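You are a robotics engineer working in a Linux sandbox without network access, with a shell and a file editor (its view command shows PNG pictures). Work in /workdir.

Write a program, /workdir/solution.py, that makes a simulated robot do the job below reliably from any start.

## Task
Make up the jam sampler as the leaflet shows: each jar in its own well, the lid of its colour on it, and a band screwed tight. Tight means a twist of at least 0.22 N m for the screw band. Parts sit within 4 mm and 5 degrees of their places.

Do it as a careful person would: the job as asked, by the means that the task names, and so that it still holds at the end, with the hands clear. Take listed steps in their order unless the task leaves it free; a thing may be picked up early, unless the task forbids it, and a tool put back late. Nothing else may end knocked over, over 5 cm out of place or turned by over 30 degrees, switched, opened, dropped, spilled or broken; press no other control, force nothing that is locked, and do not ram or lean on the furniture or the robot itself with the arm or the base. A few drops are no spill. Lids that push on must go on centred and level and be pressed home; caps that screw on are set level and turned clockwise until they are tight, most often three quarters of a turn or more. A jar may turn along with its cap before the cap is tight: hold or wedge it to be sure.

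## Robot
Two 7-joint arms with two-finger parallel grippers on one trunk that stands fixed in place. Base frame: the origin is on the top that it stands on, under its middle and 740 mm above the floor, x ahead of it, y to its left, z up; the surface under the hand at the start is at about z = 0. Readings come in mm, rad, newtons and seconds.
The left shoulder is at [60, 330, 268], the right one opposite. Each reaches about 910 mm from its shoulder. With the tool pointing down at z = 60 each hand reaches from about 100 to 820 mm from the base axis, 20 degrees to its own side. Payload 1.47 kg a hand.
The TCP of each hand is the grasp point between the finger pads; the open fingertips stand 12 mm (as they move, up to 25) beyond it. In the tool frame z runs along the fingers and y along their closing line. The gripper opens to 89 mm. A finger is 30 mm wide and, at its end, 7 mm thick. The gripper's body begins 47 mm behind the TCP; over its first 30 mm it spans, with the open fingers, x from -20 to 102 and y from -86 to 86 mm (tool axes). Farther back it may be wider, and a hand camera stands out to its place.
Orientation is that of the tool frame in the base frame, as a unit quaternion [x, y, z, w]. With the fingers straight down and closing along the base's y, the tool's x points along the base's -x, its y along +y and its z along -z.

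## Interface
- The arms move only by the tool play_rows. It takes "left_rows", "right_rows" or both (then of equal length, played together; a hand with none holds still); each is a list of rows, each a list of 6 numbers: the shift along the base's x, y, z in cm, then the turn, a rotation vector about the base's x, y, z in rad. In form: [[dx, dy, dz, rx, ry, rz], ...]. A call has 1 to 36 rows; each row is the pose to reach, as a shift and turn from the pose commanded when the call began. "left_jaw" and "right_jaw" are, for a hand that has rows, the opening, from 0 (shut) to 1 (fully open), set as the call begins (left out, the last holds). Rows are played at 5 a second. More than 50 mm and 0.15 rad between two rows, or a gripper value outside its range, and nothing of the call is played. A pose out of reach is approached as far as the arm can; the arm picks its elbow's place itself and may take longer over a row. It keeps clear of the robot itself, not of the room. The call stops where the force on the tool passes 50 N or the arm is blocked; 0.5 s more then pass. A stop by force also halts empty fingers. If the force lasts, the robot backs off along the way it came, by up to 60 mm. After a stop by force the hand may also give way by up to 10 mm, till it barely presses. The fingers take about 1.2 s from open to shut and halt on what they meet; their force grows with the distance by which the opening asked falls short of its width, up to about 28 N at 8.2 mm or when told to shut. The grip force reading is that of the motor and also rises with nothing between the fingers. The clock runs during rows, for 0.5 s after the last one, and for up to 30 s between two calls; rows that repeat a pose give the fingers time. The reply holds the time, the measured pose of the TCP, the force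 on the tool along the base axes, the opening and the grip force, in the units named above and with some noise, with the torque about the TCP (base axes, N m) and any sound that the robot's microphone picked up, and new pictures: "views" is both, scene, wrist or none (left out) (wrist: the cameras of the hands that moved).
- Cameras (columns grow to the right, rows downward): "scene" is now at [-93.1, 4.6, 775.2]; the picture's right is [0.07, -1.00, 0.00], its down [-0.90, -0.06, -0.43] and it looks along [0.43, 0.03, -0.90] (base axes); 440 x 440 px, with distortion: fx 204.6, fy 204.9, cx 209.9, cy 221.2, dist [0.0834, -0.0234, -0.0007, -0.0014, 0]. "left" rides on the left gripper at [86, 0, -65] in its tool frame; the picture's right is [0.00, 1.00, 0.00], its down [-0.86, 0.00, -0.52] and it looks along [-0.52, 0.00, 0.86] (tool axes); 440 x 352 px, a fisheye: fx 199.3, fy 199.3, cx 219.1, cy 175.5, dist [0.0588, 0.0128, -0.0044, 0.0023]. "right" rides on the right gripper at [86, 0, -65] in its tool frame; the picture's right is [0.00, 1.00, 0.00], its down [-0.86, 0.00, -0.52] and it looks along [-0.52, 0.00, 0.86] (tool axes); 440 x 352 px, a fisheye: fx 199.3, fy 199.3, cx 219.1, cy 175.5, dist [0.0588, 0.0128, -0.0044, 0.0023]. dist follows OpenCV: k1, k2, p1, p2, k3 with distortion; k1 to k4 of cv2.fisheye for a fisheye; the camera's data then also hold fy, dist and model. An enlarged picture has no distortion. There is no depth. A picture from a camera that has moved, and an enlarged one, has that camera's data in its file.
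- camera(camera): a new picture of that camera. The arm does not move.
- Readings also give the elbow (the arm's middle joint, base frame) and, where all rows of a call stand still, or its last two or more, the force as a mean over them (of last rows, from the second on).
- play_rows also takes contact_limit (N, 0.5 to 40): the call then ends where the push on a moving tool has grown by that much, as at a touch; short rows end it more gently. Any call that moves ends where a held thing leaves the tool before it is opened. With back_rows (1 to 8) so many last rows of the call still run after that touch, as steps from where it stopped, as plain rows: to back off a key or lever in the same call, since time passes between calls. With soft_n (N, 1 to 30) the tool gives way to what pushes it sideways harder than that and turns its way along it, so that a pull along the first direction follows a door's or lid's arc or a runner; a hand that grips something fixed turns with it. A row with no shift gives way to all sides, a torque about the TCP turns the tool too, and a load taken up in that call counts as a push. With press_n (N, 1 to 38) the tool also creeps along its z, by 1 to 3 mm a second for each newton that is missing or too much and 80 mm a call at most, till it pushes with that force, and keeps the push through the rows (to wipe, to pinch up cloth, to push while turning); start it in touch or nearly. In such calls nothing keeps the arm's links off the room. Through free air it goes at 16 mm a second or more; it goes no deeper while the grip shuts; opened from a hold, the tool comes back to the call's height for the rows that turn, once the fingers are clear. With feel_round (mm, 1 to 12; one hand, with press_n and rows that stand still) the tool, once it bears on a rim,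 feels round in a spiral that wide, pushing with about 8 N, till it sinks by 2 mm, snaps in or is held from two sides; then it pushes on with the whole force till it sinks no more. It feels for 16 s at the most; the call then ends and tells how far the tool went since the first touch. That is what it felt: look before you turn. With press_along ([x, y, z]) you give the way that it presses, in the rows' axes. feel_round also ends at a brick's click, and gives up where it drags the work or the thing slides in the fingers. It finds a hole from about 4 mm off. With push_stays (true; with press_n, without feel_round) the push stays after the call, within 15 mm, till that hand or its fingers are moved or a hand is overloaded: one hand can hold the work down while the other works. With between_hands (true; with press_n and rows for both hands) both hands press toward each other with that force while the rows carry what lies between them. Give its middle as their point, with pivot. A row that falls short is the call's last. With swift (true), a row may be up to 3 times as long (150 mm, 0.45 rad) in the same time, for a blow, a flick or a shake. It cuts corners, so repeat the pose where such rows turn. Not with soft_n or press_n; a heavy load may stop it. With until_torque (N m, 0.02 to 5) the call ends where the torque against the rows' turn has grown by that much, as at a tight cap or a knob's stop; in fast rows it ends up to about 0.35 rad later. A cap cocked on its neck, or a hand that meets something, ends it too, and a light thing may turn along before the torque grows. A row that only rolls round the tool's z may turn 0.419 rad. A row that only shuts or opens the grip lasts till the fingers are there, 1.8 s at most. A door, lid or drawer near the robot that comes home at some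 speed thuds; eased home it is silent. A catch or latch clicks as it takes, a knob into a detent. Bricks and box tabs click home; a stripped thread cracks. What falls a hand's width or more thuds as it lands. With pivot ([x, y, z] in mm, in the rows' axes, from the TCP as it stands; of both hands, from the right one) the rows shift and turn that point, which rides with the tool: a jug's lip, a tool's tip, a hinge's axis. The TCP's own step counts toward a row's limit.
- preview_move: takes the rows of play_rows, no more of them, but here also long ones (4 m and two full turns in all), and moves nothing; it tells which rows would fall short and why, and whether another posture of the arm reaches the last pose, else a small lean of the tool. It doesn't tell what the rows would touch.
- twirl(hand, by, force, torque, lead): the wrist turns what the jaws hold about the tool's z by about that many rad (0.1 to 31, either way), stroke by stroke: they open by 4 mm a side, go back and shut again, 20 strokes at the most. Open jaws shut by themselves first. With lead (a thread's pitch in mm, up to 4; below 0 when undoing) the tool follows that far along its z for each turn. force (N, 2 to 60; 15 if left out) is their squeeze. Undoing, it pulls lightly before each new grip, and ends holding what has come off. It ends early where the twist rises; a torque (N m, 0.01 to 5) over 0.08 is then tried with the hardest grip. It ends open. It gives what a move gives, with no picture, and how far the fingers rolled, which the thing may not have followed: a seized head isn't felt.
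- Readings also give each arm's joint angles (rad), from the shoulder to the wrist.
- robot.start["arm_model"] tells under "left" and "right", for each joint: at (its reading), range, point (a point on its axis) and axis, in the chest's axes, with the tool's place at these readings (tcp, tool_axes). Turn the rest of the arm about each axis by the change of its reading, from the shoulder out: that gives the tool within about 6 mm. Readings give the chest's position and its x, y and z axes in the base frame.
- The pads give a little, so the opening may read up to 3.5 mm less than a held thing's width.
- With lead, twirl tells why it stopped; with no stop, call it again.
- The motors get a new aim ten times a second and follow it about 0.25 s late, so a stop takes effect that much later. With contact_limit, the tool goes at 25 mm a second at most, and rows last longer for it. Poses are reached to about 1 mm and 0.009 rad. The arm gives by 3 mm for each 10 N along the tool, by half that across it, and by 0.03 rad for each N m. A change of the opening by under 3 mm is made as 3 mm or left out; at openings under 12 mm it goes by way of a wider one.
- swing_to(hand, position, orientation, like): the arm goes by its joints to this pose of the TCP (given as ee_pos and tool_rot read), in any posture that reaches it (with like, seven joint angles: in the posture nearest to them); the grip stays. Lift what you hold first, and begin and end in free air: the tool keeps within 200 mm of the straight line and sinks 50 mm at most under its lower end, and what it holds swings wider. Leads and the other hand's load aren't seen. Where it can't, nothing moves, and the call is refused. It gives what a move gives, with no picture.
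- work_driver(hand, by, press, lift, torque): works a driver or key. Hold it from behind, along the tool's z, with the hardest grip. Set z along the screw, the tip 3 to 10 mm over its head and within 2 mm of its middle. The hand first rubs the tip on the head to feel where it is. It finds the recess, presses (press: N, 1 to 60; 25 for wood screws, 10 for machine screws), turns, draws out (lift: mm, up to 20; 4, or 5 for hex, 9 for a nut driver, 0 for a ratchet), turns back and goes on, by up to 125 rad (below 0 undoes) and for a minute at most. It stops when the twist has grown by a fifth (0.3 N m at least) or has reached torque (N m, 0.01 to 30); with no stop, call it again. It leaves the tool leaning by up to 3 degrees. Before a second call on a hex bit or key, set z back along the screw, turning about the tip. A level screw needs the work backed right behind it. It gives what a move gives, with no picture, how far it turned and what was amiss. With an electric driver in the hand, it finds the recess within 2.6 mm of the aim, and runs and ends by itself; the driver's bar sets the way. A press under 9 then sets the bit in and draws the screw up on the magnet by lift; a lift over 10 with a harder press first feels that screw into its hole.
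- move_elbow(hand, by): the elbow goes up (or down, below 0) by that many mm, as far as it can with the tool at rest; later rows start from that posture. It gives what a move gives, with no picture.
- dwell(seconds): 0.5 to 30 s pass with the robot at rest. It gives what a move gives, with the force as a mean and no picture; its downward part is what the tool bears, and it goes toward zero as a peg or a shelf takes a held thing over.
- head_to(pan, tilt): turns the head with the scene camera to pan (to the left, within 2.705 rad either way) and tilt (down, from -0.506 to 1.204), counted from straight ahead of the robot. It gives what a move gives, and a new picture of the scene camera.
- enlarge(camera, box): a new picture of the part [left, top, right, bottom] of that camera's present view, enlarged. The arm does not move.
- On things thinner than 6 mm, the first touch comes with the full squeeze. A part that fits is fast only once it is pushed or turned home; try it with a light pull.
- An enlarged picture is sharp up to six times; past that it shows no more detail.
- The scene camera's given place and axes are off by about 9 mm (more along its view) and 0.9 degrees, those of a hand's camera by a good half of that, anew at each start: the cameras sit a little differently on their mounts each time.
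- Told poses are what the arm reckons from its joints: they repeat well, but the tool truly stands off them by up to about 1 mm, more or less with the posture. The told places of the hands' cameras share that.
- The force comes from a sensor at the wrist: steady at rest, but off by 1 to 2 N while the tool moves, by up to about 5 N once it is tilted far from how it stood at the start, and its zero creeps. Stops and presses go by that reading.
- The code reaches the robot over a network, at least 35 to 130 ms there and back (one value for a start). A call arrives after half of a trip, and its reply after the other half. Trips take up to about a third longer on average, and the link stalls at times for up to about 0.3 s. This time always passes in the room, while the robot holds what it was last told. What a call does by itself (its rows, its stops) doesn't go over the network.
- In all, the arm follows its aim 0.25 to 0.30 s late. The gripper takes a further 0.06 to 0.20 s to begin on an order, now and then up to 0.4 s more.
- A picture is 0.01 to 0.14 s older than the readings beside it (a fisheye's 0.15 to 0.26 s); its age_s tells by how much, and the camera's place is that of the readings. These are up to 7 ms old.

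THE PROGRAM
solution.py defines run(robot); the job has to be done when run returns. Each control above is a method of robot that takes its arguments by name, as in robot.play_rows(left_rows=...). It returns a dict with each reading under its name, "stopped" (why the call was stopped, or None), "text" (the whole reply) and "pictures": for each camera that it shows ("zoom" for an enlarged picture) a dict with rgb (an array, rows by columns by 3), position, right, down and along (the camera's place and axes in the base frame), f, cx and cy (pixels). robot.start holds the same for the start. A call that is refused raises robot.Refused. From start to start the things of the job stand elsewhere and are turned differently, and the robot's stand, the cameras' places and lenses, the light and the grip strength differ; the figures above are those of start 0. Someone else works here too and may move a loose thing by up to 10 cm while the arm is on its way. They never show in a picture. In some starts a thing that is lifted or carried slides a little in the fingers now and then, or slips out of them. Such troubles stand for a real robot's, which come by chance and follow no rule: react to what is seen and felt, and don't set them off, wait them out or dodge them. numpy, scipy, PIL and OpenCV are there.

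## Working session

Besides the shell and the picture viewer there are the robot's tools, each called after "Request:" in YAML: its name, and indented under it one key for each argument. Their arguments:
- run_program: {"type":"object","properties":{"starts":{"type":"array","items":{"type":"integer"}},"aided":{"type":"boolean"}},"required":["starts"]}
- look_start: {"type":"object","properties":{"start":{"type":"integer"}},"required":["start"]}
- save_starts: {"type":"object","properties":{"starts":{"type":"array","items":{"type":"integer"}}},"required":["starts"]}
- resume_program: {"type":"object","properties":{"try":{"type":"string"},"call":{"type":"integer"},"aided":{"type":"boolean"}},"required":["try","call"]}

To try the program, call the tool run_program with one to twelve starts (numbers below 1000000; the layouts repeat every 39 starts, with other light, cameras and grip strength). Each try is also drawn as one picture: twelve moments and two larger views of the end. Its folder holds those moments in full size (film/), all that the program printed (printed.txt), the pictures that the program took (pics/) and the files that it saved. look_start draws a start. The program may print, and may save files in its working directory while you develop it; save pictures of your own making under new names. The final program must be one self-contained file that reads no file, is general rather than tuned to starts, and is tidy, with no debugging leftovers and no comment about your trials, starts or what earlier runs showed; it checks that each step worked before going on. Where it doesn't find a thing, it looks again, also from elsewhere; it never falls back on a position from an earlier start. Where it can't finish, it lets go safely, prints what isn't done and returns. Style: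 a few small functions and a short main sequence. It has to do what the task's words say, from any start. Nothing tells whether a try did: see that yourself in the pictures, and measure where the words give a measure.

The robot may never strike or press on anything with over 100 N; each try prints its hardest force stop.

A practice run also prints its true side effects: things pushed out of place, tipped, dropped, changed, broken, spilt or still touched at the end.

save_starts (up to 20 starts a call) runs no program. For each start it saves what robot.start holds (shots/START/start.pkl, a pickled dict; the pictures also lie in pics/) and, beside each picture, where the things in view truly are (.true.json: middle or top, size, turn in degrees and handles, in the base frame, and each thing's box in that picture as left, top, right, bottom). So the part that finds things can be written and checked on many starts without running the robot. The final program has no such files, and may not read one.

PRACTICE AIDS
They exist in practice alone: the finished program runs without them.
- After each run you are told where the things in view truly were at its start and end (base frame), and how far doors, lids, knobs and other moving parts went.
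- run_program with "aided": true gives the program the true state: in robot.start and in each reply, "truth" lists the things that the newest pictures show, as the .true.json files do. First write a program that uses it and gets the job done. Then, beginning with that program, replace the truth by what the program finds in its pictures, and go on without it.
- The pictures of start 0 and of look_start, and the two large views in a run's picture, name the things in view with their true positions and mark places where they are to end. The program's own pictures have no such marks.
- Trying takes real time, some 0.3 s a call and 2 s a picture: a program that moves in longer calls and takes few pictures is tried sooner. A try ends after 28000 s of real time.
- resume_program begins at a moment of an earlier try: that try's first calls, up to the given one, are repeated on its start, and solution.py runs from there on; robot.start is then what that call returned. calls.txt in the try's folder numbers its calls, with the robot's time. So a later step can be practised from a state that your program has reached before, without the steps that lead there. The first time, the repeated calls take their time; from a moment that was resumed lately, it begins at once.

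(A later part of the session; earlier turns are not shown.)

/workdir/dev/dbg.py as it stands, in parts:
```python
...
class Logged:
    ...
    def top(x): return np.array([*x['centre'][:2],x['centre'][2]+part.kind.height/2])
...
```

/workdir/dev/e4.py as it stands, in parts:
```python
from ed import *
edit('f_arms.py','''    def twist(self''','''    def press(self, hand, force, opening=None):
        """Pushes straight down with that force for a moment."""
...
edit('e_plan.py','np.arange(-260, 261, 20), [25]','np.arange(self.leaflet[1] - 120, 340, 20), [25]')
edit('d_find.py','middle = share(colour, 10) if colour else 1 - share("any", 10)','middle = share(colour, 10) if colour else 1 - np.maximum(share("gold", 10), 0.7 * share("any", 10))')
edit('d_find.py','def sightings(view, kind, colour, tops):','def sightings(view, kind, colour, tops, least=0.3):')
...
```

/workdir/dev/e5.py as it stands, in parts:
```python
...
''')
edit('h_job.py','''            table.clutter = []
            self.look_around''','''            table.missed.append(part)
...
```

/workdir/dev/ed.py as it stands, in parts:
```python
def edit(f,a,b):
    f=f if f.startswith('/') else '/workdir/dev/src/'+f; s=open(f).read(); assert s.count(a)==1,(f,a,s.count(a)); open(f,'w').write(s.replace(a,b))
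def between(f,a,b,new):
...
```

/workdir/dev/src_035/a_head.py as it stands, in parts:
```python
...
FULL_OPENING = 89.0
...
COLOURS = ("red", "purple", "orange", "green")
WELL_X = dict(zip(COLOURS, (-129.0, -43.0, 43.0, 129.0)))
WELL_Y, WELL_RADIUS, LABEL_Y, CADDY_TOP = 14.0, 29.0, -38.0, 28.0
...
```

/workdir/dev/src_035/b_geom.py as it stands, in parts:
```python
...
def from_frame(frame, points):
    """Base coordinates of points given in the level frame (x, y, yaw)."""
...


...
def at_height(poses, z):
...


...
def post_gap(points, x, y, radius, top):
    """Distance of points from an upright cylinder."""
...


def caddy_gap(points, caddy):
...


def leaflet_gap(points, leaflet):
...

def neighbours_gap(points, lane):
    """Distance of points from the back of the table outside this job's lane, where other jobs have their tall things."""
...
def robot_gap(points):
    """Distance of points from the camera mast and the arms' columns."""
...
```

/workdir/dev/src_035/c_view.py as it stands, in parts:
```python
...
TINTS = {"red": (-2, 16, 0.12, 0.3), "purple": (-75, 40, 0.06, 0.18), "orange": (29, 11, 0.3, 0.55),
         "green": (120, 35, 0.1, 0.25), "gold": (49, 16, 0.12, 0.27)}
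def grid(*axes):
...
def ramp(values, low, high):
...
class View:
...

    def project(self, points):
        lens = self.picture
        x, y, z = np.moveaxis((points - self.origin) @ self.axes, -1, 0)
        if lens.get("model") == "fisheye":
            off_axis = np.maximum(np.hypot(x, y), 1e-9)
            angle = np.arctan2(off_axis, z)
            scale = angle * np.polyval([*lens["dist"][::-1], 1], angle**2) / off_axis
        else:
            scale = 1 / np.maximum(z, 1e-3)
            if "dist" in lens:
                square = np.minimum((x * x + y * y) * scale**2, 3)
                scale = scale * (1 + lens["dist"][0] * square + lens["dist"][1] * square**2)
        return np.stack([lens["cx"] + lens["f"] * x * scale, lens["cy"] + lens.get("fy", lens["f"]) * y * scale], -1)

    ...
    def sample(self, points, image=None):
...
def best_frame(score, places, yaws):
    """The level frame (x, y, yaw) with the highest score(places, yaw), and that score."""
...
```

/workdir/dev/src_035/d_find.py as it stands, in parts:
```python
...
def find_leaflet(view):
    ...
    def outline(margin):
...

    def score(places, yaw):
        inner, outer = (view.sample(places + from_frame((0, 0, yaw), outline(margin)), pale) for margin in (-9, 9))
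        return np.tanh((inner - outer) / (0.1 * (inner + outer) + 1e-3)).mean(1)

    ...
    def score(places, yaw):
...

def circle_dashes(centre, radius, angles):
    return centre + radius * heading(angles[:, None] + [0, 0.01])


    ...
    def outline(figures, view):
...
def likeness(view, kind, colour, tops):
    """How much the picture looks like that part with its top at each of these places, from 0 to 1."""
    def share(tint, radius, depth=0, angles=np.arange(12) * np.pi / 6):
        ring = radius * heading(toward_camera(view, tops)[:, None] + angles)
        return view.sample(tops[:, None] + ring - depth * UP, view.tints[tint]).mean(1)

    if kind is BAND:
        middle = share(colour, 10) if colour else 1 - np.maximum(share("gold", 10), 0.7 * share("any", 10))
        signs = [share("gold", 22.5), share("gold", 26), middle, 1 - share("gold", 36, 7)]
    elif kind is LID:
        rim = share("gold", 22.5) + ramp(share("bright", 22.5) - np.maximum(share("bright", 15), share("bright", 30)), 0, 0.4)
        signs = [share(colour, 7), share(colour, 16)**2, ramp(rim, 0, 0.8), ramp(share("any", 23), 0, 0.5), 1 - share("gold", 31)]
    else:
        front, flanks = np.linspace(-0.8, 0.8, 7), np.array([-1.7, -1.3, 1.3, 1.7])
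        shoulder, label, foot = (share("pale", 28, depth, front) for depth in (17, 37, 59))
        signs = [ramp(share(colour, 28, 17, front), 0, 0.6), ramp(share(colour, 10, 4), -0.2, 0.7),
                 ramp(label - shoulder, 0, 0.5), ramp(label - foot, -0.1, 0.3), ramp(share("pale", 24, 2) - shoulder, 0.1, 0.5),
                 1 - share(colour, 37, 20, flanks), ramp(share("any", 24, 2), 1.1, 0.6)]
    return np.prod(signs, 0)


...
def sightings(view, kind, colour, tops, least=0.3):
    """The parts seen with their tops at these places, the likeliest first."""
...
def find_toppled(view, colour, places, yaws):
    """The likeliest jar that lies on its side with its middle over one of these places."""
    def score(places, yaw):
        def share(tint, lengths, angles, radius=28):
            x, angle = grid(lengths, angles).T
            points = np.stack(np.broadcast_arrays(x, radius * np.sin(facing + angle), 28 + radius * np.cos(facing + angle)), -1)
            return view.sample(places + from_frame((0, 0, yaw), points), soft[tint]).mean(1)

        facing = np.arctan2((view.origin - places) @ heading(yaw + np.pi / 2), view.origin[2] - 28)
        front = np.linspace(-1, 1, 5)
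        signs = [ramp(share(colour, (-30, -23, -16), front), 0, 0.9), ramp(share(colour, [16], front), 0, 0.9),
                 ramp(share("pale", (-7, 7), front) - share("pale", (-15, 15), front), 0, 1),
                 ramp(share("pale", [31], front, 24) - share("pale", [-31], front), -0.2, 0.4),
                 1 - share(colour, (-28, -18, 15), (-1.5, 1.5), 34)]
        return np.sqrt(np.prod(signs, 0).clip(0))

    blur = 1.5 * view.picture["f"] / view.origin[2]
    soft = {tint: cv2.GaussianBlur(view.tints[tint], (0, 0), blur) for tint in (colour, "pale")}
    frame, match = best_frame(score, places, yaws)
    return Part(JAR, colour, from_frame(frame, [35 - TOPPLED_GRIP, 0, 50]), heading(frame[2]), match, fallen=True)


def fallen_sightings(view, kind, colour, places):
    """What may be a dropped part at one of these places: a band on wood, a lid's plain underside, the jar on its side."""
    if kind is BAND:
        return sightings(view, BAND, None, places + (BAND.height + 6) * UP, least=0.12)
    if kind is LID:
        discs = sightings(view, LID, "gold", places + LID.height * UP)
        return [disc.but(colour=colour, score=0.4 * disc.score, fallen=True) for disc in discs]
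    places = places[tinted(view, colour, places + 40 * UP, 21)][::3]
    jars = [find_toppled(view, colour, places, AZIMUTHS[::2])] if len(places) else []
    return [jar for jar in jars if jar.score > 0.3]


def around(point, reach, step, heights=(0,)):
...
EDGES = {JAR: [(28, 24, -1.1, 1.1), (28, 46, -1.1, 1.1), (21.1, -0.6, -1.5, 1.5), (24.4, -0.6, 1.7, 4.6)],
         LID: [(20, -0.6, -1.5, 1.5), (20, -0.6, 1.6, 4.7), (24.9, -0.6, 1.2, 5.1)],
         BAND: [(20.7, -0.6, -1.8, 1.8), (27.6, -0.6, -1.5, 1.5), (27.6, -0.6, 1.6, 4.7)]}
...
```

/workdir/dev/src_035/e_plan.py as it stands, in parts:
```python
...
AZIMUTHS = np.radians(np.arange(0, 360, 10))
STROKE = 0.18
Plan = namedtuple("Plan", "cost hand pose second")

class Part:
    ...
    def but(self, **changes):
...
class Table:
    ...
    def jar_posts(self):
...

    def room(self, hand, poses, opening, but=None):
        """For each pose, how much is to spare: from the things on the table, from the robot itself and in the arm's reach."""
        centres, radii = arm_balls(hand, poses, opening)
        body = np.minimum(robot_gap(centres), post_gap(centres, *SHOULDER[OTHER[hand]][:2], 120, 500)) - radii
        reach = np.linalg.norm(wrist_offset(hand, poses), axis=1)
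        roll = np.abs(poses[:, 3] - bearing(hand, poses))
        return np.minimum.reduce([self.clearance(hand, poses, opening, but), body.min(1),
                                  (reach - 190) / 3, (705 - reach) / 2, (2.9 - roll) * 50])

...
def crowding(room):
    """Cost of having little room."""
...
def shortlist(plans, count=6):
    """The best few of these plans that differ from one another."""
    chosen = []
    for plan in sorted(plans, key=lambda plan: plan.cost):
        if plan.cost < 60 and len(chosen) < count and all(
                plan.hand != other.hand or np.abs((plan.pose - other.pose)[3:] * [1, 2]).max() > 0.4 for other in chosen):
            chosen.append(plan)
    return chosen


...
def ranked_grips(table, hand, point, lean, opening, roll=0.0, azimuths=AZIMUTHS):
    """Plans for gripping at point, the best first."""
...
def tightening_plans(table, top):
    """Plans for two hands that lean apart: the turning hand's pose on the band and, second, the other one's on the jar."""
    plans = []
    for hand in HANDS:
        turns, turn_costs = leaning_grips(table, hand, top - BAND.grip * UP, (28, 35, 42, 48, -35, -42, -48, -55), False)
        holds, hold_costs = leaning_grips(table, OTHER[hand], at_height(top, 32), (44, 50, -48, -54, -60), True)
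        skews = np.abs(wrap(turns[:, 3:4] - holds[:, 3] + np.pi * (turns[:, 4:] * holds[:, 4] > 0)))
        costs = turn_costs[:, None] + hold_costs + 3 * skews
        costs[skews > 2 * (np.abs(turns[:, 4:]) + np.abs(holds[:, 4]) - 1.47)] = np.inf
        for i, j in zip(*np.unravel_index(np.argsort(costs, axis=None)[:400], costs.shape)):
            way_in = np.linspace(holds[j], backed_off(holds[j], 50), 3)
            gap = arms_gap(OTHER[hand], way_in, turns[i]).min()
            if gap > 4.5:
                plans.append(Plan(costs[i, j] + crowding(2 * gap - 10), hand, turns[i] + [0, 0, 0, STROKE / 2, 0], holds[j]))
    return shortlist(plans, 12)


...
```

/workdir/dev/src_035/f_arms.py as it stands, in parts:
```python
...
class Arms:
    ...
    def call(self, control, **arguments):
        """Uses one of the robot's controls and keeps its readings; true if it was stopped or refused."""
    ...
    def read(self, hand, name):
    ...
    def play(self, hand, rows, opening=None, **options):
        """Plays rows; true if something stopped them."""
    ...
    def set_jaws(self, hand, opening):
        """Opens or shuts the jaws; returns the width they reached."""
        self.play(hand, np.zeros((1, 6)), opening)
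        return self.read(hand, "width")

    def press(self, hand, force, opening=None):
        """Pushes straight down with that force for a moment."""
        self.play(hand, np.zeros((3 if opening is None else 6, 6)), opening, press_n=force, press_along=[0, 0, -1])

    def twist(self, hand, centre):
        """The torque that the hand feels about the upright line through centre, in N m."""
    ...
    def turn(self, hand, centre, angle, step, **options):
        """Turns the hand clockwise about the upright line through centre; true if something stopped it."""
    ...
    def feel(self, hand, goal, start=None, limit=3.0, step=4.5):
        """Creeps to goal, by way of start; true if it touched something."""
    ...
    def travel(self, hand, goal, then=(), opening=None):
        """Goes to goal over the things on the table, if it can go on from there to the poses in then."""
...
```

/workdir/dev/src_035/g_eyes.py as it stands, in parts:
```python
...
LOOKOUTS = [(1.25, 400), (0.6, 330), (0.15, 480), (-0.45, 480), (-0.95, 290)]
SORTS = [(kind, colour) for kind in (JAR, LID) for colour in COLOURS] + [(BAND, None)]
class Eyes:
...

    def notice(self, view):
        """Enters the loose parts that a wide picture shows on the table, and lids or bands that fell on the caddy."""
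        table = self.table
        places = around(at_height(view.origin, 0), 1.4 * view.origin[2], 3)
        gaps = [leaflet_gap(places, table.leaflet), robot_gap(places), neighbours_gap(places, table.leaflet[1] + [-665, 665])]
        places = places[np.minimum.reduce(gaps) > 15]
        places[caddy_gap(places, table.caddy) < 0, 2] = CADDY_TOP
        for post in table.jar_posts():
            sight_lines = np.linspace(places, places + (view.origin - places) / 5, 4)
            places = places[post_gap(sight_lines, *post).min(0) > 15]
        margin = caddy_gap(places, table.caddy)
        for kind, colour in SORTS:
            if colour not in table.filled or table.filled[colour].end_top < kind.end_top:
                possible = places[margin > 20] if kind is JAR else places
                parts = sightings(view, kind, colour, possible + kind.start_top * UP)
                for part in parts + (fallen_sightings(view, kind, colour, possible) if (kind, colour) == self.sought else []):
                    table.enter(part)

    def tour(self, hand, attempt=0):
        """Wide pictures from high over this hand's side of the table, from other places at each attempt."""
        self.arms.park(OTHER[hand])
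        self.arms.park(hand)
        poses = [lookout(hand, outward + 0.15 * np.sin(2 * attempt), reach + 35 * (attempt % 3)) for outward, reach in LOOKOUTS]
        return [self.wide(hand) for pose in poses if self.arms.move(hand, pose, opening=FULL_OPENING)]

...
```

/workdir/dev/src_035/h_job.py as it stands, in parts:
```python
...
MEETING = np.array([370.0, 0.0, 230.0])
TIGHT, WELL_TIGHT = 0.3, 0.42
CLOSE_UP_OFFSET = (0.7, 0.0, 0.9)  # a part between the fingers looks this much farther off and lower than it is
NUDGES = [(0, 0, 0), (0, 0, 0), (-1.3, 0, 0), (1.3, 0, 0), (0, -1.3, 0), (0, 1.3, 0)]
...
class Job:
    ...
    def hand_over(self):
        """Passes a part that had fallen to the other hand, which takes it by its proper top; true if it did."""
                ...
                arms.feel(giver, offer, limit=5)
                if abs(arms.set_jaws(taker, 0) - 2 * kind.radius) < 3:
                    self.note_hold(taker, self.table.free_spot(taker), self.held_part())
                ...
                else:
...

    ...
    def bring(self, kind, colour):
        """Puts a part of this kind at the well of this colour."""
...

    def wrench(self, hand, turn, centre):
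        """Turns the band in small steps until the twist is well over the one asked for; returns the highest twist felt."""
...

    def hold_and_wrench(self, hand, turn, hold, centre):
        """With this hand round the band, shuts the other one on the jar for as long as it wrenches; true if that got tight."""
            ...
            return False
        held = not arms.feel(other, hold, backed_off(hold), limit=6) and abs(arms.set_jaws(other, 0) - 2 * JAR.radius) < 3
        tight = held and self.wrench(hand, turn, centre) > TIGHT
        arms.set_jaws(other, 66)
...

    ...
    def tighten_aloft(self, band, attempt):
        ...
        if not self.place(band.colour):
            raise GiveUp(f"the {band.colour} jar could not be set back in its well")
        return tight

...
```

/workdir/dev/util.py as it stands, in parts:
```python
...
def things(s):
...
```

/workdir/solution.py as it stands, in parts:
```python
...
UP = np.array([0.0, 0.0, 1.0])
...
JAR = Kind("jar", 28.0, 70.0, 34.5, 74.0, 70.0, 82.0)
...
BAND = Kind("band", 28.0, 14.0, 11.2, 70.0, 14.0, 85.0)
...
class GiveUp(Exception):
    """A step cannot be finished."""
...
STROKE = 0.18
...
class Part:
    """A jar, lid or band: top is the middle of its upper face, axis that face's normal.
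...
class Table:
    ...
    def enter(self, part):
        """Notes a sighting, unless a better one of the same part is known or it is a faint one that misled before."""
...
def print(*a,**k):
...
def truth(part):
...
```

```bash
cd /workdir/dev; cat > e6.py <<'E'
from ed import *
edit('h_job.py','TIGHT, WELL_TIGHT = 0.3, 0.42\n','TWISTS = [0.42, 0.38, 0.32, 0.3, 0.28] + [0.25] * 7  # N m that are enough after each stroke; a weak grip slips early\n')
between('h_job.py','    def wrench(','    def hold_and_wrench(','''    def stroke(self, hand, start, centre):
        """Grips the band anew and turns it in small steps, farther while the twist is at its peak; returns that peak."""
        arms, twists = self.arms, [0.0]
        arms.set_jaws(hand, 66)
        arms.feel(hand, start, limit=6)
        arms.call("dwell", seconds=0.5)
        slack = arms.twist(hand, centre)
        if arms.shuts_on(hand, BAND):
            for step in range(10):
                if twists[-1] > TWISTS[0] or (step >= 7 and twists[-1] < max(0.2, max(twists) - 0.03)):
                    break
                arms.turn(hand, centre, STROKE / 7, STROKE)
                twists.append(arms.twist(hand, centre) - slack)
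                print("twist", "%.2f" % twists[-1], truth(Part(BAND, None, centre))[-7:], truth(Part(JAR, None, centre))[-7:])  #dbg
        return max(twists)

''')
edit('h_job.py','and abs(arms.set_jaws(other, 0) - 2 * JAR.radius) < 3','and arms.shuts_on(other, JAR)')
edit('h_job.py','tight = held and self.wrench(hand, turn, centre) > TIGHT','tight = held and any(self.stroke(hand, turn, centre) > enough for enough in TWISTS)')
edit('h_job.py','if abs(arms.set_jaws(taker, 0) - 2 * kind.radius) < 3:','if arms.shuts_on(taker, kind):')
edit('f_arms.py','''        """Opens or shuts the jaws; returns the width they reached."""
        self.play(hand, np.zeros((1, 6)), opening)
        return self.read(hand, "width")
''','''        self.play(hand, np.zeros((1, 6)), opening)

    def shuts_on(self, hand, kind):
        """Shuts the jaws; true if they stop at the width of this kind of part."""
        self.set_jaws(hand, 0)
        return abs(self.read(hand, "width") - 2 * kind.radius) < 3
''')
edit('h_job.py','''            raise GiveUp(f"the {band.colour} jar could not be set back in its well")
''','''            self.table.enter(band)  # a jar that slipped out may have dropped back into its well
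            self.bring(BAND, band.colour)
            self.table.loose = []
''')
edit('d_find.py','''        return sightings(view, BAND, None, places + (BAND.height + 6) * UP, least=0.12)''','''        return sightings(view, BAND, None, np.vstack([places + 20 * UP, places + 73 * UP]), least=0.12)''')
edit('d_find.py',"a band on wood, a lid's","a band on wood or its jar, a lid's")
E
python3 e6.py; cd ..; dev/build.sh final; awk 'length>120' solution.py | wc -l; awk 'length>120{print FILENAME":"FNR": "$0}' dev/src/*.py | grep -v '#dbg$' | sed 's#dev/src/##'
```

```text
1354 solution.py
45
b_geom.py:136:     """Distance of points from the back of the table outside this job's lane, where other jobs have their tall things."""
c_view.py:27:         self.tints = {name: ramp(np.abs((hue - middle + 180) % 360 - 180), width, 0.6 * width) * ramp(saturation, low, high)
c_view.py:84:         """For dashes in space: the pixel of the clearest edge within reach, and the mm per pixel across it (0 if none)."""
d_find.py:7:         points = np.vstack([grid(np.linspace(-190, 190, 9), [low, high]), grid([-half, half], np.linspace(0.07, 0.93, 6))])
d_find.py:21:         return np.mean([np.sqrt(view.sample(places + from_frame((0, 0, yaw), marks[colour][:count]), soft[colour]).mean(1))
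d_find.py:24:     label, jar = grid([0, -36, -18, 18, 36], [LABEL_Y], [CADDY_TOP]), grid([0, -16, 16], [WELL_Y, WELL_Y - 16, WELL_Y + 16], [76])
d_find.py:26:     soft = {colour: cv2.GaussianBlur(view.tints[colour], (0, 0), 8 * view.picture["f"] / view.origin[2]) for colour in COLOURS}
d_find.py:45:     return from_frame(caddy, np.concatenate([np.concatenate([well, label]) + [x, 0, CADDY_TOP] for x in WELL_X.values()]))
d_find.py:49:     """The quality of a fit, the caddy's frame and the camera's error, starting from a camera that is this far off along its view."""
d_find.py:59:         gaps = [view.project(outline(start + offsets * spread, view)[::9, 0]) - pixels for view, pixels in zip(views, rough)]
d_find.py:104:         rim = share("gold", 22.5) + ramp(share("bright", 22.5) - np.maximum(share("bright", 15), share("bright", 30)), 0, 0.4)
d_find.py:105:         signs = [share(colour, 7), share(colour, 16)**2, ramp(rim, 0, 0.8), ramp(share("any", 23), 0, 0.5), 1 - share("gold", 31)]
d_find.py:110:                  ramp(label - shoulder, 0, 0.5), ramp(label - foot, -0.1, 0.3), ramp(share("pale", 24, 2) - shoulder, 0.1, 0.5),
d_find.py:137:             points = np.stack(np.broadcast_arrays(x, radius * np.sin(facing + angle), 28 + radius * np.cos(facing + angle)), -1)
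d_find.py:155:     """What may be a dropped part at one of these places: a band on wood or its jar, a lid's plain underside, the jar on its side."""
d_find.py:176:                    BAND: [(20.7, 12.5, 1.2, 5.1), (25.8, -0.6, 2, 4.3), (27.6, -0.6, -1.5, 1.5), (27.6, -0.6, 1.6, 4.7)]}
d_find.py:180:     """The part with its edges fitted to the picture, from the best of these places; rise and tilt: how far they may be off."""
e_plan.py:12:     A fallen lid or band lies upside down. A fallen jar lies on its side: top is over the place to take it, axis points to its mouth.
e_plan.py:63:         posts = [(*part.top[:2], part.kind.radius, part.top[2]) for part in self.loose] + self.clutter + self.jar_posts()
e_plan.py:65:         gaps += [caddy_gap(centres, self.caddy), leaflet_gap(centres, self.leaflet) - 15, neighbours_gap(centres, self.lane),
e_plan.py:70:         """For each pose, how much is to spare: from the things on the table, from the robot itself and in the arm's reach."""
e_plan.py:95:                 plan.hand != other.hand or np.abs((plan.pose - other.pose)[3:] * [1, 2]).max() > 0.4 for other in chosen):
e_plan.py:137:     """Plans for two hands that lean apart: the turning hand's pose on the band and, second, the other one's on the jar."""
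e_plan.py:140:         turns, turn_costs = leaning_grips(table, hand, top - BAND.grip * UP, (28, 35, 42, 48, -35, -42, -48, -55), False)
e_plan.py:149:                 plans.append(Plan(costs[i, j] + crowding(2 * gap - 10), hand, turns[i] + [0, 0, 0, STROKE / 2, 0], holds[j]))
e_plan.py:162:             cost = np.ceil(strokes) + strokes / 4 + crowding(room[last:first + 1].min()) + 2 * (hand != busy_hand) + 5 * lean
f_arms.py:90:         paths = {hand: np.vstack([self.pose(hand), path(hand, [self.pose(hand), *corners])]) for hand, corners in ways.items()}
g_eyes.py:40:         gaps = [leaflet_gap(places, table.leaflet), robot_gap(places), neighbours_gap(places, table.leaflet[1] + [-665, 665])]
g_eyes.py:51:                 for part in parts + (fallen_sightings(view, kind, colour, possible) if (kind, colour) == self.sought else []):
g_eyes.py:58:         poses = [lookout(hand, outward + 0.15 * np.sin(2 * attempt), reach + 35 * (attempt % 3)) for outward, reach in LOOKOUTS]
g_eyes.py:65:         return self.arms.travel(hand, ranked_grips(self.table, hand, at_height(point, z), 0.0, FULL_OPENING, roll)[0].pose)
g_eyes.py:83:         red, green = (find_place(self.close(hand, table.well(colour, 60), margin=85), table, colour, 30) for colour in ("red", "green"))
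h_job.py:8: Hold = namedtuple("Hold", "hand origin part top axis")  # origin: the pose it was picked at; top and axis: in the tool frame
h_job.py:60:         """The part as the hand above it sees it: as it was seen before, else askew or upside down. None if it is gone."""
h_job.py:82:         for _, hand, grip, _ in in_turn(transfer_plans(table, part, table.well(colour, kind.end_top), arms.busy), attempt):
h_job.py:108:                 x, y, z = arms.read(hand, "ee_pos") + arms.axes(hand) @ [0, side * (part.kind.opening / 2 + 4), FINGERTIP]
h_job.py:120:             seen = measure(self.eyes.close(hand, part.top, part.top - part.kind.height * UP), part, around(part.top, 5, 0.5))
h_job.py:228:         off_aim, off_well = (np.linalg.norm((seen.top - place)[:2]) for place in (part.top, self.table.well(part.colour)))
h_job.py:238:         return min(parts, key=lambda part: (part.colour is None, part.score < 0.3, part.top[1] * np.sin(self.table.caddy[2])), default=None)
h_job.py:282:         """Grips the band anew and turns it in small steps, farther while the twist is at its peak; returns that peak."""
h_job.py:298:         """With this hand round the band, shuts the other one on the jar for as long as it wrenches; true if that got tight."""
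h_job.py:323:         return not arms.feel(hand, turn, at_height(turn, CRUISE), limit=6) and self.hold_and_wrench(hand, turn, hold, seen.top)
h_job.py:326:         """Lifts the jar by its band to where the other hand has room, tightens it and sets it back; true if that worked."""
h_job.py:333:         if arms.rise(hand, 215) and arms.travel(hand, turn) and self.check_hold(self.eyes.close(hand, self.held_part().top)):
h_job.py:344:         """Turns the band tight with one hand while the other holds the jar: in its well, if both hands get at it there."""
```

```bash
cd /workdir/dev; cat > e7.py <<'E'
from ed import *
edit('b_geom.py',"the back of the table outside this job's lane, where other jobs have their tall things.","the back of the table outside this job's lane, where tall things may stand.")
edit('c_view.py','''        self.tints = {name: ramp(np.abs((hue - middle + 180) % 360 - 180), width, 0.6 * width) * ramp(saturation, low, high)
                      for name, (middle, width, low, high) in TINTS.items()}''','''        self.tints = {name: ramp(abs((hue - middle + 180) % 360 - 180), width, 0.6 * width) * ramp(saturation, *limits)
                      for name, (middle, width, *limits) in TINTS.items()}''')
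edit('c_view.py','For dashes in space: the pixel of the clearest edge within reach, and the mm per pixel across it (0 if none).','For each dash: the pixel of the clearest edge within reach, and the mm per pixel across it (0 if none).')
edit('d_find.py','''        points = np.vstack([grid(np.linspace(-190, 190, 9), [low, high]), grid([-half, half], np.linspace(0.07, 0.93, 6))])
        return np.column_stack([points[:, 0], 153 * points[:, 1] - 96, 265 * points[:, 1]])''','''        sides = [grid(np.linspace(-190, 190, 9), [low, high]), grid([-half, half], np.linspace(0.07, 0.93, 6))]
        x, rise = np.vstack(sides).T
        return np.column_stack([x, 153 * rise - 96, 265 * rise])''')
between('d_find.py','''    def score(places, yaw):
        return np.mean([np.sqrt''','def circle_dashes','''    def score(places, yaw, count=None):
        shares = [view.sample(places + from_frame((0, 0, yaw), marks[colour][:count]), soft[colour]).mean(1)
                  for colour in COLOURS]
        return np.sqrt(shares).mean(0)

    label = grid([0, -36, -18, 18, 36], [LABEL_Y], [CADDY_TOP])
    jar = grid([0, -16, 16], [WELL_Y, WELL_Y - 16, WELL_Y + 16], [76])
    marks = {colour: (jar if colour in filled else label) + [x, 0, 0] for colour, x in WELL_X.items()}
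    soft = {colour: view.blurred(colour, 8) for colour in COLOURS}
    if near is None:
        anywhere = grid(range(100, 650, 14), range(-450, 450, 14), [0])
        near = best_frame(partial(score, count=1), anywhere, np.radians(range(0, 360, 6)))[0]
    for span in (30, 5):
        steps = np.linspace(-span, span, 13)
        near, match = best_frame(score, grid(near[0] + steps, near[1] + steps, [0]), near[2] + steps / 300)
    return near, match


''')
edit('c_view.py','''    def project(self''','''    def blurred(self, tint, length):
        """The picture of a tint, blurred by about that length on the table."""
        return cv2.GaussianBlur(self.tints[tint], (0, 0), length * self.picture["f"] / self.origin[2])

    def project(self''')
edit('d_find.py','''    blur = 1.5 * view.picture["f"] / view.origin[2]
    soft = {tint: cv2.GaussianBlur(view.tints[tint], (0, 0), blur) for tint in (colour, "pale")}''','''    soft = {tint: view.blurred(tint, 1.5) for tint in (colour, "pale")}''')
edit('d_find.py','np.concatenate([np.concatenate([well, label]) + [x','np.vstack([np.vstack([well, label]) + [x')
edit('d_find.py',"The quality of a fit, the caddy's frame and the camera's error, starting from a camera that is this far off along its view.","A fit's quality, the caddy's frame and the camera's error; depth: a guess at the error along its view.")
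edit('d_find.py','''        gaps = [view.project(outline(start + offsets * spread, view)[::9, 0]) - pixels for view''','''        figures = start + offsets * spread
        gaps = [view.project(outline(figures, view)[::9, 0]) - pixels for view''')
between('d_find.py','        rim = share("gold", 22.5) +','    return np.prod','''        shine = share("bright", 22.5) - np.maximum(share("bright", 15), share("bright", 30))
        signs = [share(colour, 7), share(colour, 16)**2, ramp(share("gold", 22.5) + ramp(shine, 0, 0.4), 0, 0.8),
                 ramp(share("any", 23), 0, 0.5), 1 - share("gold", 31)]
    else:
        front, flanks = np.linspace(-0.8, 0.8, 7), np.array([-1.7, -1.3, 1.3, 1.7])
        shoulder, label, foot = (share("pale", 28, depth, front) for depth in (17, 37, 59))
        signs = [ramp(share(colour, 28, 17, front), 0, 0.6), ramp(share(colour, 10, 4), -0.2, 0.7),
                 ramp(label - shoulder, 0, 0.5), ramp(label - foot, -0.1, 0.3), 1 - share(colour, 37, 20, flanks),
                 ramp(share("pale", 24, 2) - shoulder, 0.1, 0.5), ramp(share("any", 24, 2), 1.1, 0.6)]
''')
edit('d_find.py','''            points = np.stack(np.broadcast_arrays(x, radius * np.sin(facing + angle), 28 + radius * np.cos(facing + angle)), -1)
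''','''            y, z = radius * np.sin(facing + angle), JAR.radius + radius * np.cos(facing + angle)
            points = np.stack(np.broadcast_arrays(x, y, z), -1)
''')
edit('d_find.py',"What may be a dropped part at one of these places: a band on wood or its jar, a lid's plain underside, the jar on its side.","What may be a dropped part at these places: a band on wood or on its jar, a lid's underside, a lying jar.")
edit('d_find.py','(25.8, -0.6, 2, 4.3), (27.6, -0.6, -1.5, 1.5), (27.6, -0.6, 1.6, 4.7)]}','(25.8, -0.6, 2, 4.3), *EDGES[BAND][1:]]}')
edit('d_find.py','The part with its edges fitted to the picture, from the best of these places; rise and tilt: how far they may be off.',"The part fitted to the picture's edges from the best of these places; rise, tilt: how far those may be off.")
edit('e_plan.py','A fallen jar lies on its side: top is over the place to take it, axis points to its mouth.','A fallen jar lies on its side: top is then over the place\n    to take it, and axis points to its mouth.')
between('e_plan.py','''        posts = [(*part.top[:2]''','    def room(','''        parts = [(*part.top[:2], part.kind.radius, part.top[2]) for part in self.loose]
        gaps = [post_gap(centres, *post) for post in parts + self.clutter + self.jar_posts()
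                if but is None or np.hypot(*(but[:2] - post[:2])) > 15]
        gaps += [caddy_gap(centres, self.caddy), leaflet_gap(centres, self.leaflet) - 15,
                 neighbours_gap(centres, self.lane), np.where(radii > 15, centres[..., 2] - 15, np.inf)]
        return (np.minimum.reduce(gaps) - radii).min(1)

''')
edit('e_plan.py',"how much is to spare: from the things on the table, from the robot itself and in the arm's reach.","how much is to spare: from the things on the table, from the robot and in the reach.")
edit('e_plan.py','''    chosen = []
    for plan in sorted(plans, key=lambda plan: plan.cost):
        if plan.cost < 60 and len(chosen) < count and all(
                plan.hand != other.hand or np.abs((plan.pose - other.pose)[3:] * [1, 2]).max() > 0.4 for other in chosen):
''','''    def differ(one, other):
        return one.hand != other.hand or np.abs((one.pose - other.pose)[3:] * [1, 2]).max() > 0.4

    chosen = []
    for plan in sorted(plans, key=lambda plan: plan.cost):
        if plan.cost < 60 and len(chosen) < count and all(differ(plan, other) for other in chosen):
''')
edit('e_plan.py',"the turning hand's pose on the band and, second, the other one's on the jar.","one hand's pose on the band and, second, the other's on the jar.")
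edit('e_plan.py','(28, 35, 42, 48, -35, -42, -48, -55), False)','TURNING_LEANS, shallow=False)')
edit('e_plan.py','(44, 50, -48, -54, -60), True)','HOLDING_LEANS, shallow=True)')
edit('e_plan.py','STROKE = 0.18\n','TURNING_LEANS, HOLDING_LEANS = (28, 35, 42, 48, -35, -42, -48, -55), (44, 50, -48, -54, -60)\nSTROKE = 0.18\n')
edit('e_plan.py','''                plans.append(Plan(costs[i, j] + crowding(2 * gap - 10), hand, turns[i] + [0, 0, 0, STROKE / 2, 0], holds[j]))''','''                cost = costs[i, j] + crowding(2 * gap - 10)
                plans.append(Plan(cost, hand, turns[i] + [0, 0, 0, STROKE / 2, 0], holds[j]))''')
edit('e_plan.py','''.min()) + 2 * (hand != busy_hand) + 5 * lean
            if strokes > 1.7:
                plans.append(Plan(cost, hand''','''.min()) + 5 * lean
            if strokes > 1.7:
                plans.append(Plan(cost + 2 * (hand != busy_hand), hand''')
edit('f_arms.py','''*corners])]) for hand, corners in ways.items()}''','''*corners])])
                 for hand, corners in ways.items()}''')
between('g_eyes.py','    def notice(','    def tour(','''    def open_places(self, view):
        """The places under a camera, on the table or the caddy, where a loose part may lie."""
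        table, places = self.table, around(at_height(view.origin, 0), 1.4 * view.origin[2], 3)
        widest_lane = table.leaflet[1] + [-665, 665]
        gaps = [leaflet_gap(places, table.leaflet), robot_gap(places), neighbours_gap(places, widest_lane)]
        places = places[np.minimum.reduce(gaps) > 15]
        places[caddy_gap(places, table.caddy) < 0, 2] = CADDY_TOP
        for post in table.jar_posts():
            sight_lines = np.linspace(places, places + (view.origin - places) / 5, 4)
            places = places[post_gap(sight_lines, *post).min(0) > 15]
        return places

    def notice(self, view):
        """Enters the loose parts that a wide picture shows; the sought one also if it has fallen over."""
        table, anywhere = self.table, self.open_places(view)
        for kind, colour in SORTS:
            if colour not in table.filled or table.filled[colour].end_top < kind.end_top:
                places = anywhere[caddy_gap(anywhere, table.caddy) > 20] if kind is JAR else anywhere
                parts = sightings(view, kind, colour, places + kind.start_top * UP)
                if (kind, colour) == self.sought:
                    parts += fallen_sightings(view, kind, colour, places)
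                for part in parts:
                    table.enter(part)

''')
edit('g_eyes.py','''35 * (attempt % 3)) for outward, reach in LOOKOUTS]''','''35 * (attempt % 3))
                 for outward, reach in LOOKOUTS]''')
edit('g_eyes.py','''        return self.arms.travel(hand, ranked_grips(self.table, hand, at_height(point, z), 0.0, FULL_OPENING, roll)[0].pose)''','''        best = ranked_grips(self.table, hand, at_height(point, z), 0.0, FULL_OPENING, roll)[0]
        return self.arms.travel(hand, best.pose)''')
edit('g_eyes.py','''colour, 30) for colour in ("red", "green"))''','''colour, 30)
                      for colour in ("red", "green"))''')
E
python3 e7.py; cd ..; sed -n 1,150p dev/src/h_job.py
```

```text
# ---------------------------------------------------------------- the steps

AIMING = 195.0
MEETING = np.array([370.0, 0.0, 230.0])
TWISTS = [0.42, 0.38, 0.32, 0.3, 0.28] + [0.25] * 7  # N m that are enough after each stroke; a weak grip slips early
CLOSE_UP_OFFSET = (0.7, 0.0, 0.9)  # a part between the fingers looks this much farther off and lower than it is
NUDGES = [(0, 0, 0), (0, 0, 0), (-1.3, 0, 0), (1.3, 0, 0), (0, -1.3, 0), (0, 1.3, 0)]
Hold = namedtuple("Hold", "hand origin part top axis")  # origin: the pose it was picked at; top and axis: in the tool frame


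class Job:
    """The steps of the job; each checks its result, tries again, and raises GiveUp if it cannot be done."""

    def __init__(self, robot):
        self.table = Table()
        self.arms = Arms(robot, self.table)
        self.eyes = Eyes(robot, self.arms, self.table)
        self.hold = None

    def note_hold(self, hand, origin, part):
        axes = self.arms.axes(hand)
        self.hold = Hold(hand, origin, part, (part.top - self.arms.read(hand, "ee_pos")) @ axes, part.axis @ axes)

    def held_part(self):
        """The held part where the hand has it now."""
        hand, _, part, top, axis = self.hold
        axes = self.arms.axes(hand)
        return part.but(top=self.arms.read(hand, "ee_pos") + axes @ top, axis=axes @ axis, score=0.3)

    def still_held(self):
        return abs(self.arms.read(self.hold.hand, "width") - 2 * self.hold.part.kind.radius + 1) < 3

    def pose_for(self, top, azimuth, tip=0.0):
        """The pose that has the held part with its top there, upright or tipped by that angle toward the azimuth."""
        pose = np.array([0, 0, 0, azimuth, wrap(np.arctan2(-self.hold.axis[0], -self.hold.axis[2]) + tip)])
        return shifted(pose, top - tool_axes(pose) @ self.hold.top)

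    def let_go(self):
        hand, opening = self.hold.hand, self.hold.part.kind.opening
        self.hold = None
        self.arms.set_jaws(hand, opening)
        self.arms.rise(hand, CRUISE - 15)

    def put_back(self):
        """Sets the held part down where it was taken, or failing that where the hand is."""
        hand = self.hold.hand
        if self.still_held():
            self.arms.travel(hand, at_height(self.hold.origin, AIMING))
        if self.still_held():
            self.arms.feel(hand, at_height(self.arms.pose(hand), 20))
            if self.held_part().axis[2] > 0.9:
                self.table.loose.append(self.held_part())
        self.let_go()

    def look_around(self, hand):
        self.arms.move(hand, at_height(self.arms.pose(hand), 240), opening=FULL_OPENING)
        self.eyes.notice(self.eyes.wide(hand))

    def inspect(self, hand, part):
        """The part as the hand above it sees it: as it was seen before, else askew or upside down. None if it is gone."""
        if part.toppled():
            middle = at_height(part.top + (TOPPLED_GRIP - 35) * part.axis, 0)
            view = self.eyes.close(hand, middle, middle + 56 * UP, margin=65)
            seen = find_toppled(view, part.colour, around(middle, 18, 2), np.radians(range(0, 360, 5)))
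            print("toppled", seen.top - part.top, seen.axis, "%.2f" % seen.score)  #dbg
            return seen if seen.score > 0.35 else None
        view = self.eyes.close(hand, part.top, part.top - part.kind.height * UP, margin=55)
        best = locate(view, part, 18)
        if not best or best.score < 0.85:
            for fallen in (False,) if part.kind is JAR else (False, True):
                heights = np.arange(part.kind.height, 100, 4) - part.top[2]
                seen = locate(view, part.but(fallen=fallen), 18, heights, rise=3, tilt=0.1)
                if seen and (not best or seen.score > best.score + 0.12):
                    best = seen
        return best

    def pick(self, part, colour, attempt):
        """Takes the part, in a way that suits the well of this colour; true if it is in the hand."""
        arms, table, kind = self.arms, self.table, part.kind
        hover = max(122, part.top[2] + 60)
        table.lane += [part.top[1] - 170, part.top[1] + 170]
        for _, hand, grip, _ in in_turn(transfer_plans(table, part, table.well(colour, kind.end_top), arms.busy), attempt):
            print("plan", hand, deg(grip))  #dbg
            if arms.send(hand, at_height(grip, hover), [grip], kind.opening):
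                break
        else:
            table.loose.remove(part)
            return False
        seen = self.inspect(hand, part)
        table.loose.remove(part)
        if not seen:
            table.missed.append(part)
            table.clutter = []
            self.look_around(hand)
            return False
        shift = seen.top - part.top
        as_planned = np.linalg.norm(shift) < 8 and seen.axis @ part.axis > 0.97 and seen.fallen == part.fallen
        if as_planned and self.grasp(hand, seen, shifted(grip, shift)):
            return not seen.fallen or self.hand_over()
        table.loose.append(seen)
        return False

    def grasp(self, hand, part, grip):
        """Lowers the hand round the part and shuts it; true if width and picture show it held."""
        arms = self.arms
        if arms.feel(hand, grip, at_height(grip, arms.pose(hand)[2]), limit=5) and arms.pose(hand)[2] > grip[2] + 2:
            for side in (-1, 1):
                x, y, z = arms.read(hand, "ee_pos") + arms.axes(hand) @ [0, side * (part.kind.opening / 2 + 4), FINGERTIP]
                self.table.clutter.append((x, y, 8, z + 5))
            return False
        if part.fallen and part.kind is LID:  # its thin rim lies on the table, so the fingertips have to stay down
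            arms.press(hand, 18)
            arms.press(hand, 18, opening=0)
        else:
            arms.set_jaws(hand, 0)
        self.note_hold(hand, grip, part.but(axis=-heading(grip[3])) if part.toppled() else part)
        if self.still_held() and part.toppled():
            return True
        if self.still_held():
            seen = measure(self.eyes.close(hand, part.top, part.top - part.kind.height * UP), part, around(part.top, 5, 0.5))
            print("gripped", seen.top - part.top, "%.2f" % seen.score, truth(seen))  #dbg
            if seen.score > 0.45:
                self.note_hold(hand, grip, seen)
                return True
        self.let_go()
        return False

    def hand_over(self):
        """Passes a part that had fallen to the other hand, which takes it by its proper top; true if it did."""
        arms, giver, kind = self.arms, self.hold.hand, self.hold.part.kind
        self.note_hold(giver, self.hold.origin, self.held_part().by_proper_top())
        taker, azimuth = OTHER[giver], SIDE[giver] * np.pi / 2
        offer = self.pose_for(MEETING, azimuth, -np.pi / 2)
        apart = shifted(offer, 70 * heading(azimuth))
        take = backed_off(np.append(MEETING, [azimuth, -np.pi / 2]), FINGERTIP - min(kind.grip + 1, 32))
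        if arms.travel(giver, apart, [offer]) and arms.travel(taker, backed_off(take), [take], kind.opening):
            if arms.move(taker, take) and not arms.roll(taker, 0.0 if kind is JAR else azimuth):
                arms.feel(giver, offer, limit=5)
                if arms.shuts_on(taker, kind):
                    self.note_hold(taker, self.table.free_spot(taker), self.held_part())
                    arms.set_jaws(giver, kind.opening)
                else:
                    arms.set_jaws(taker, kind.opening)
                arms.move(giver, apart)
            arms.roll(taker, 0.0)
            arms.move(taker, backed_off(take))
        print("handed", self.hold.hand == taker, truth(self.held_part()))  #dbg
        arms.park(OTHER[self.hold.hand])
        if self.hold.hand == giver:
            self.put_back()
```

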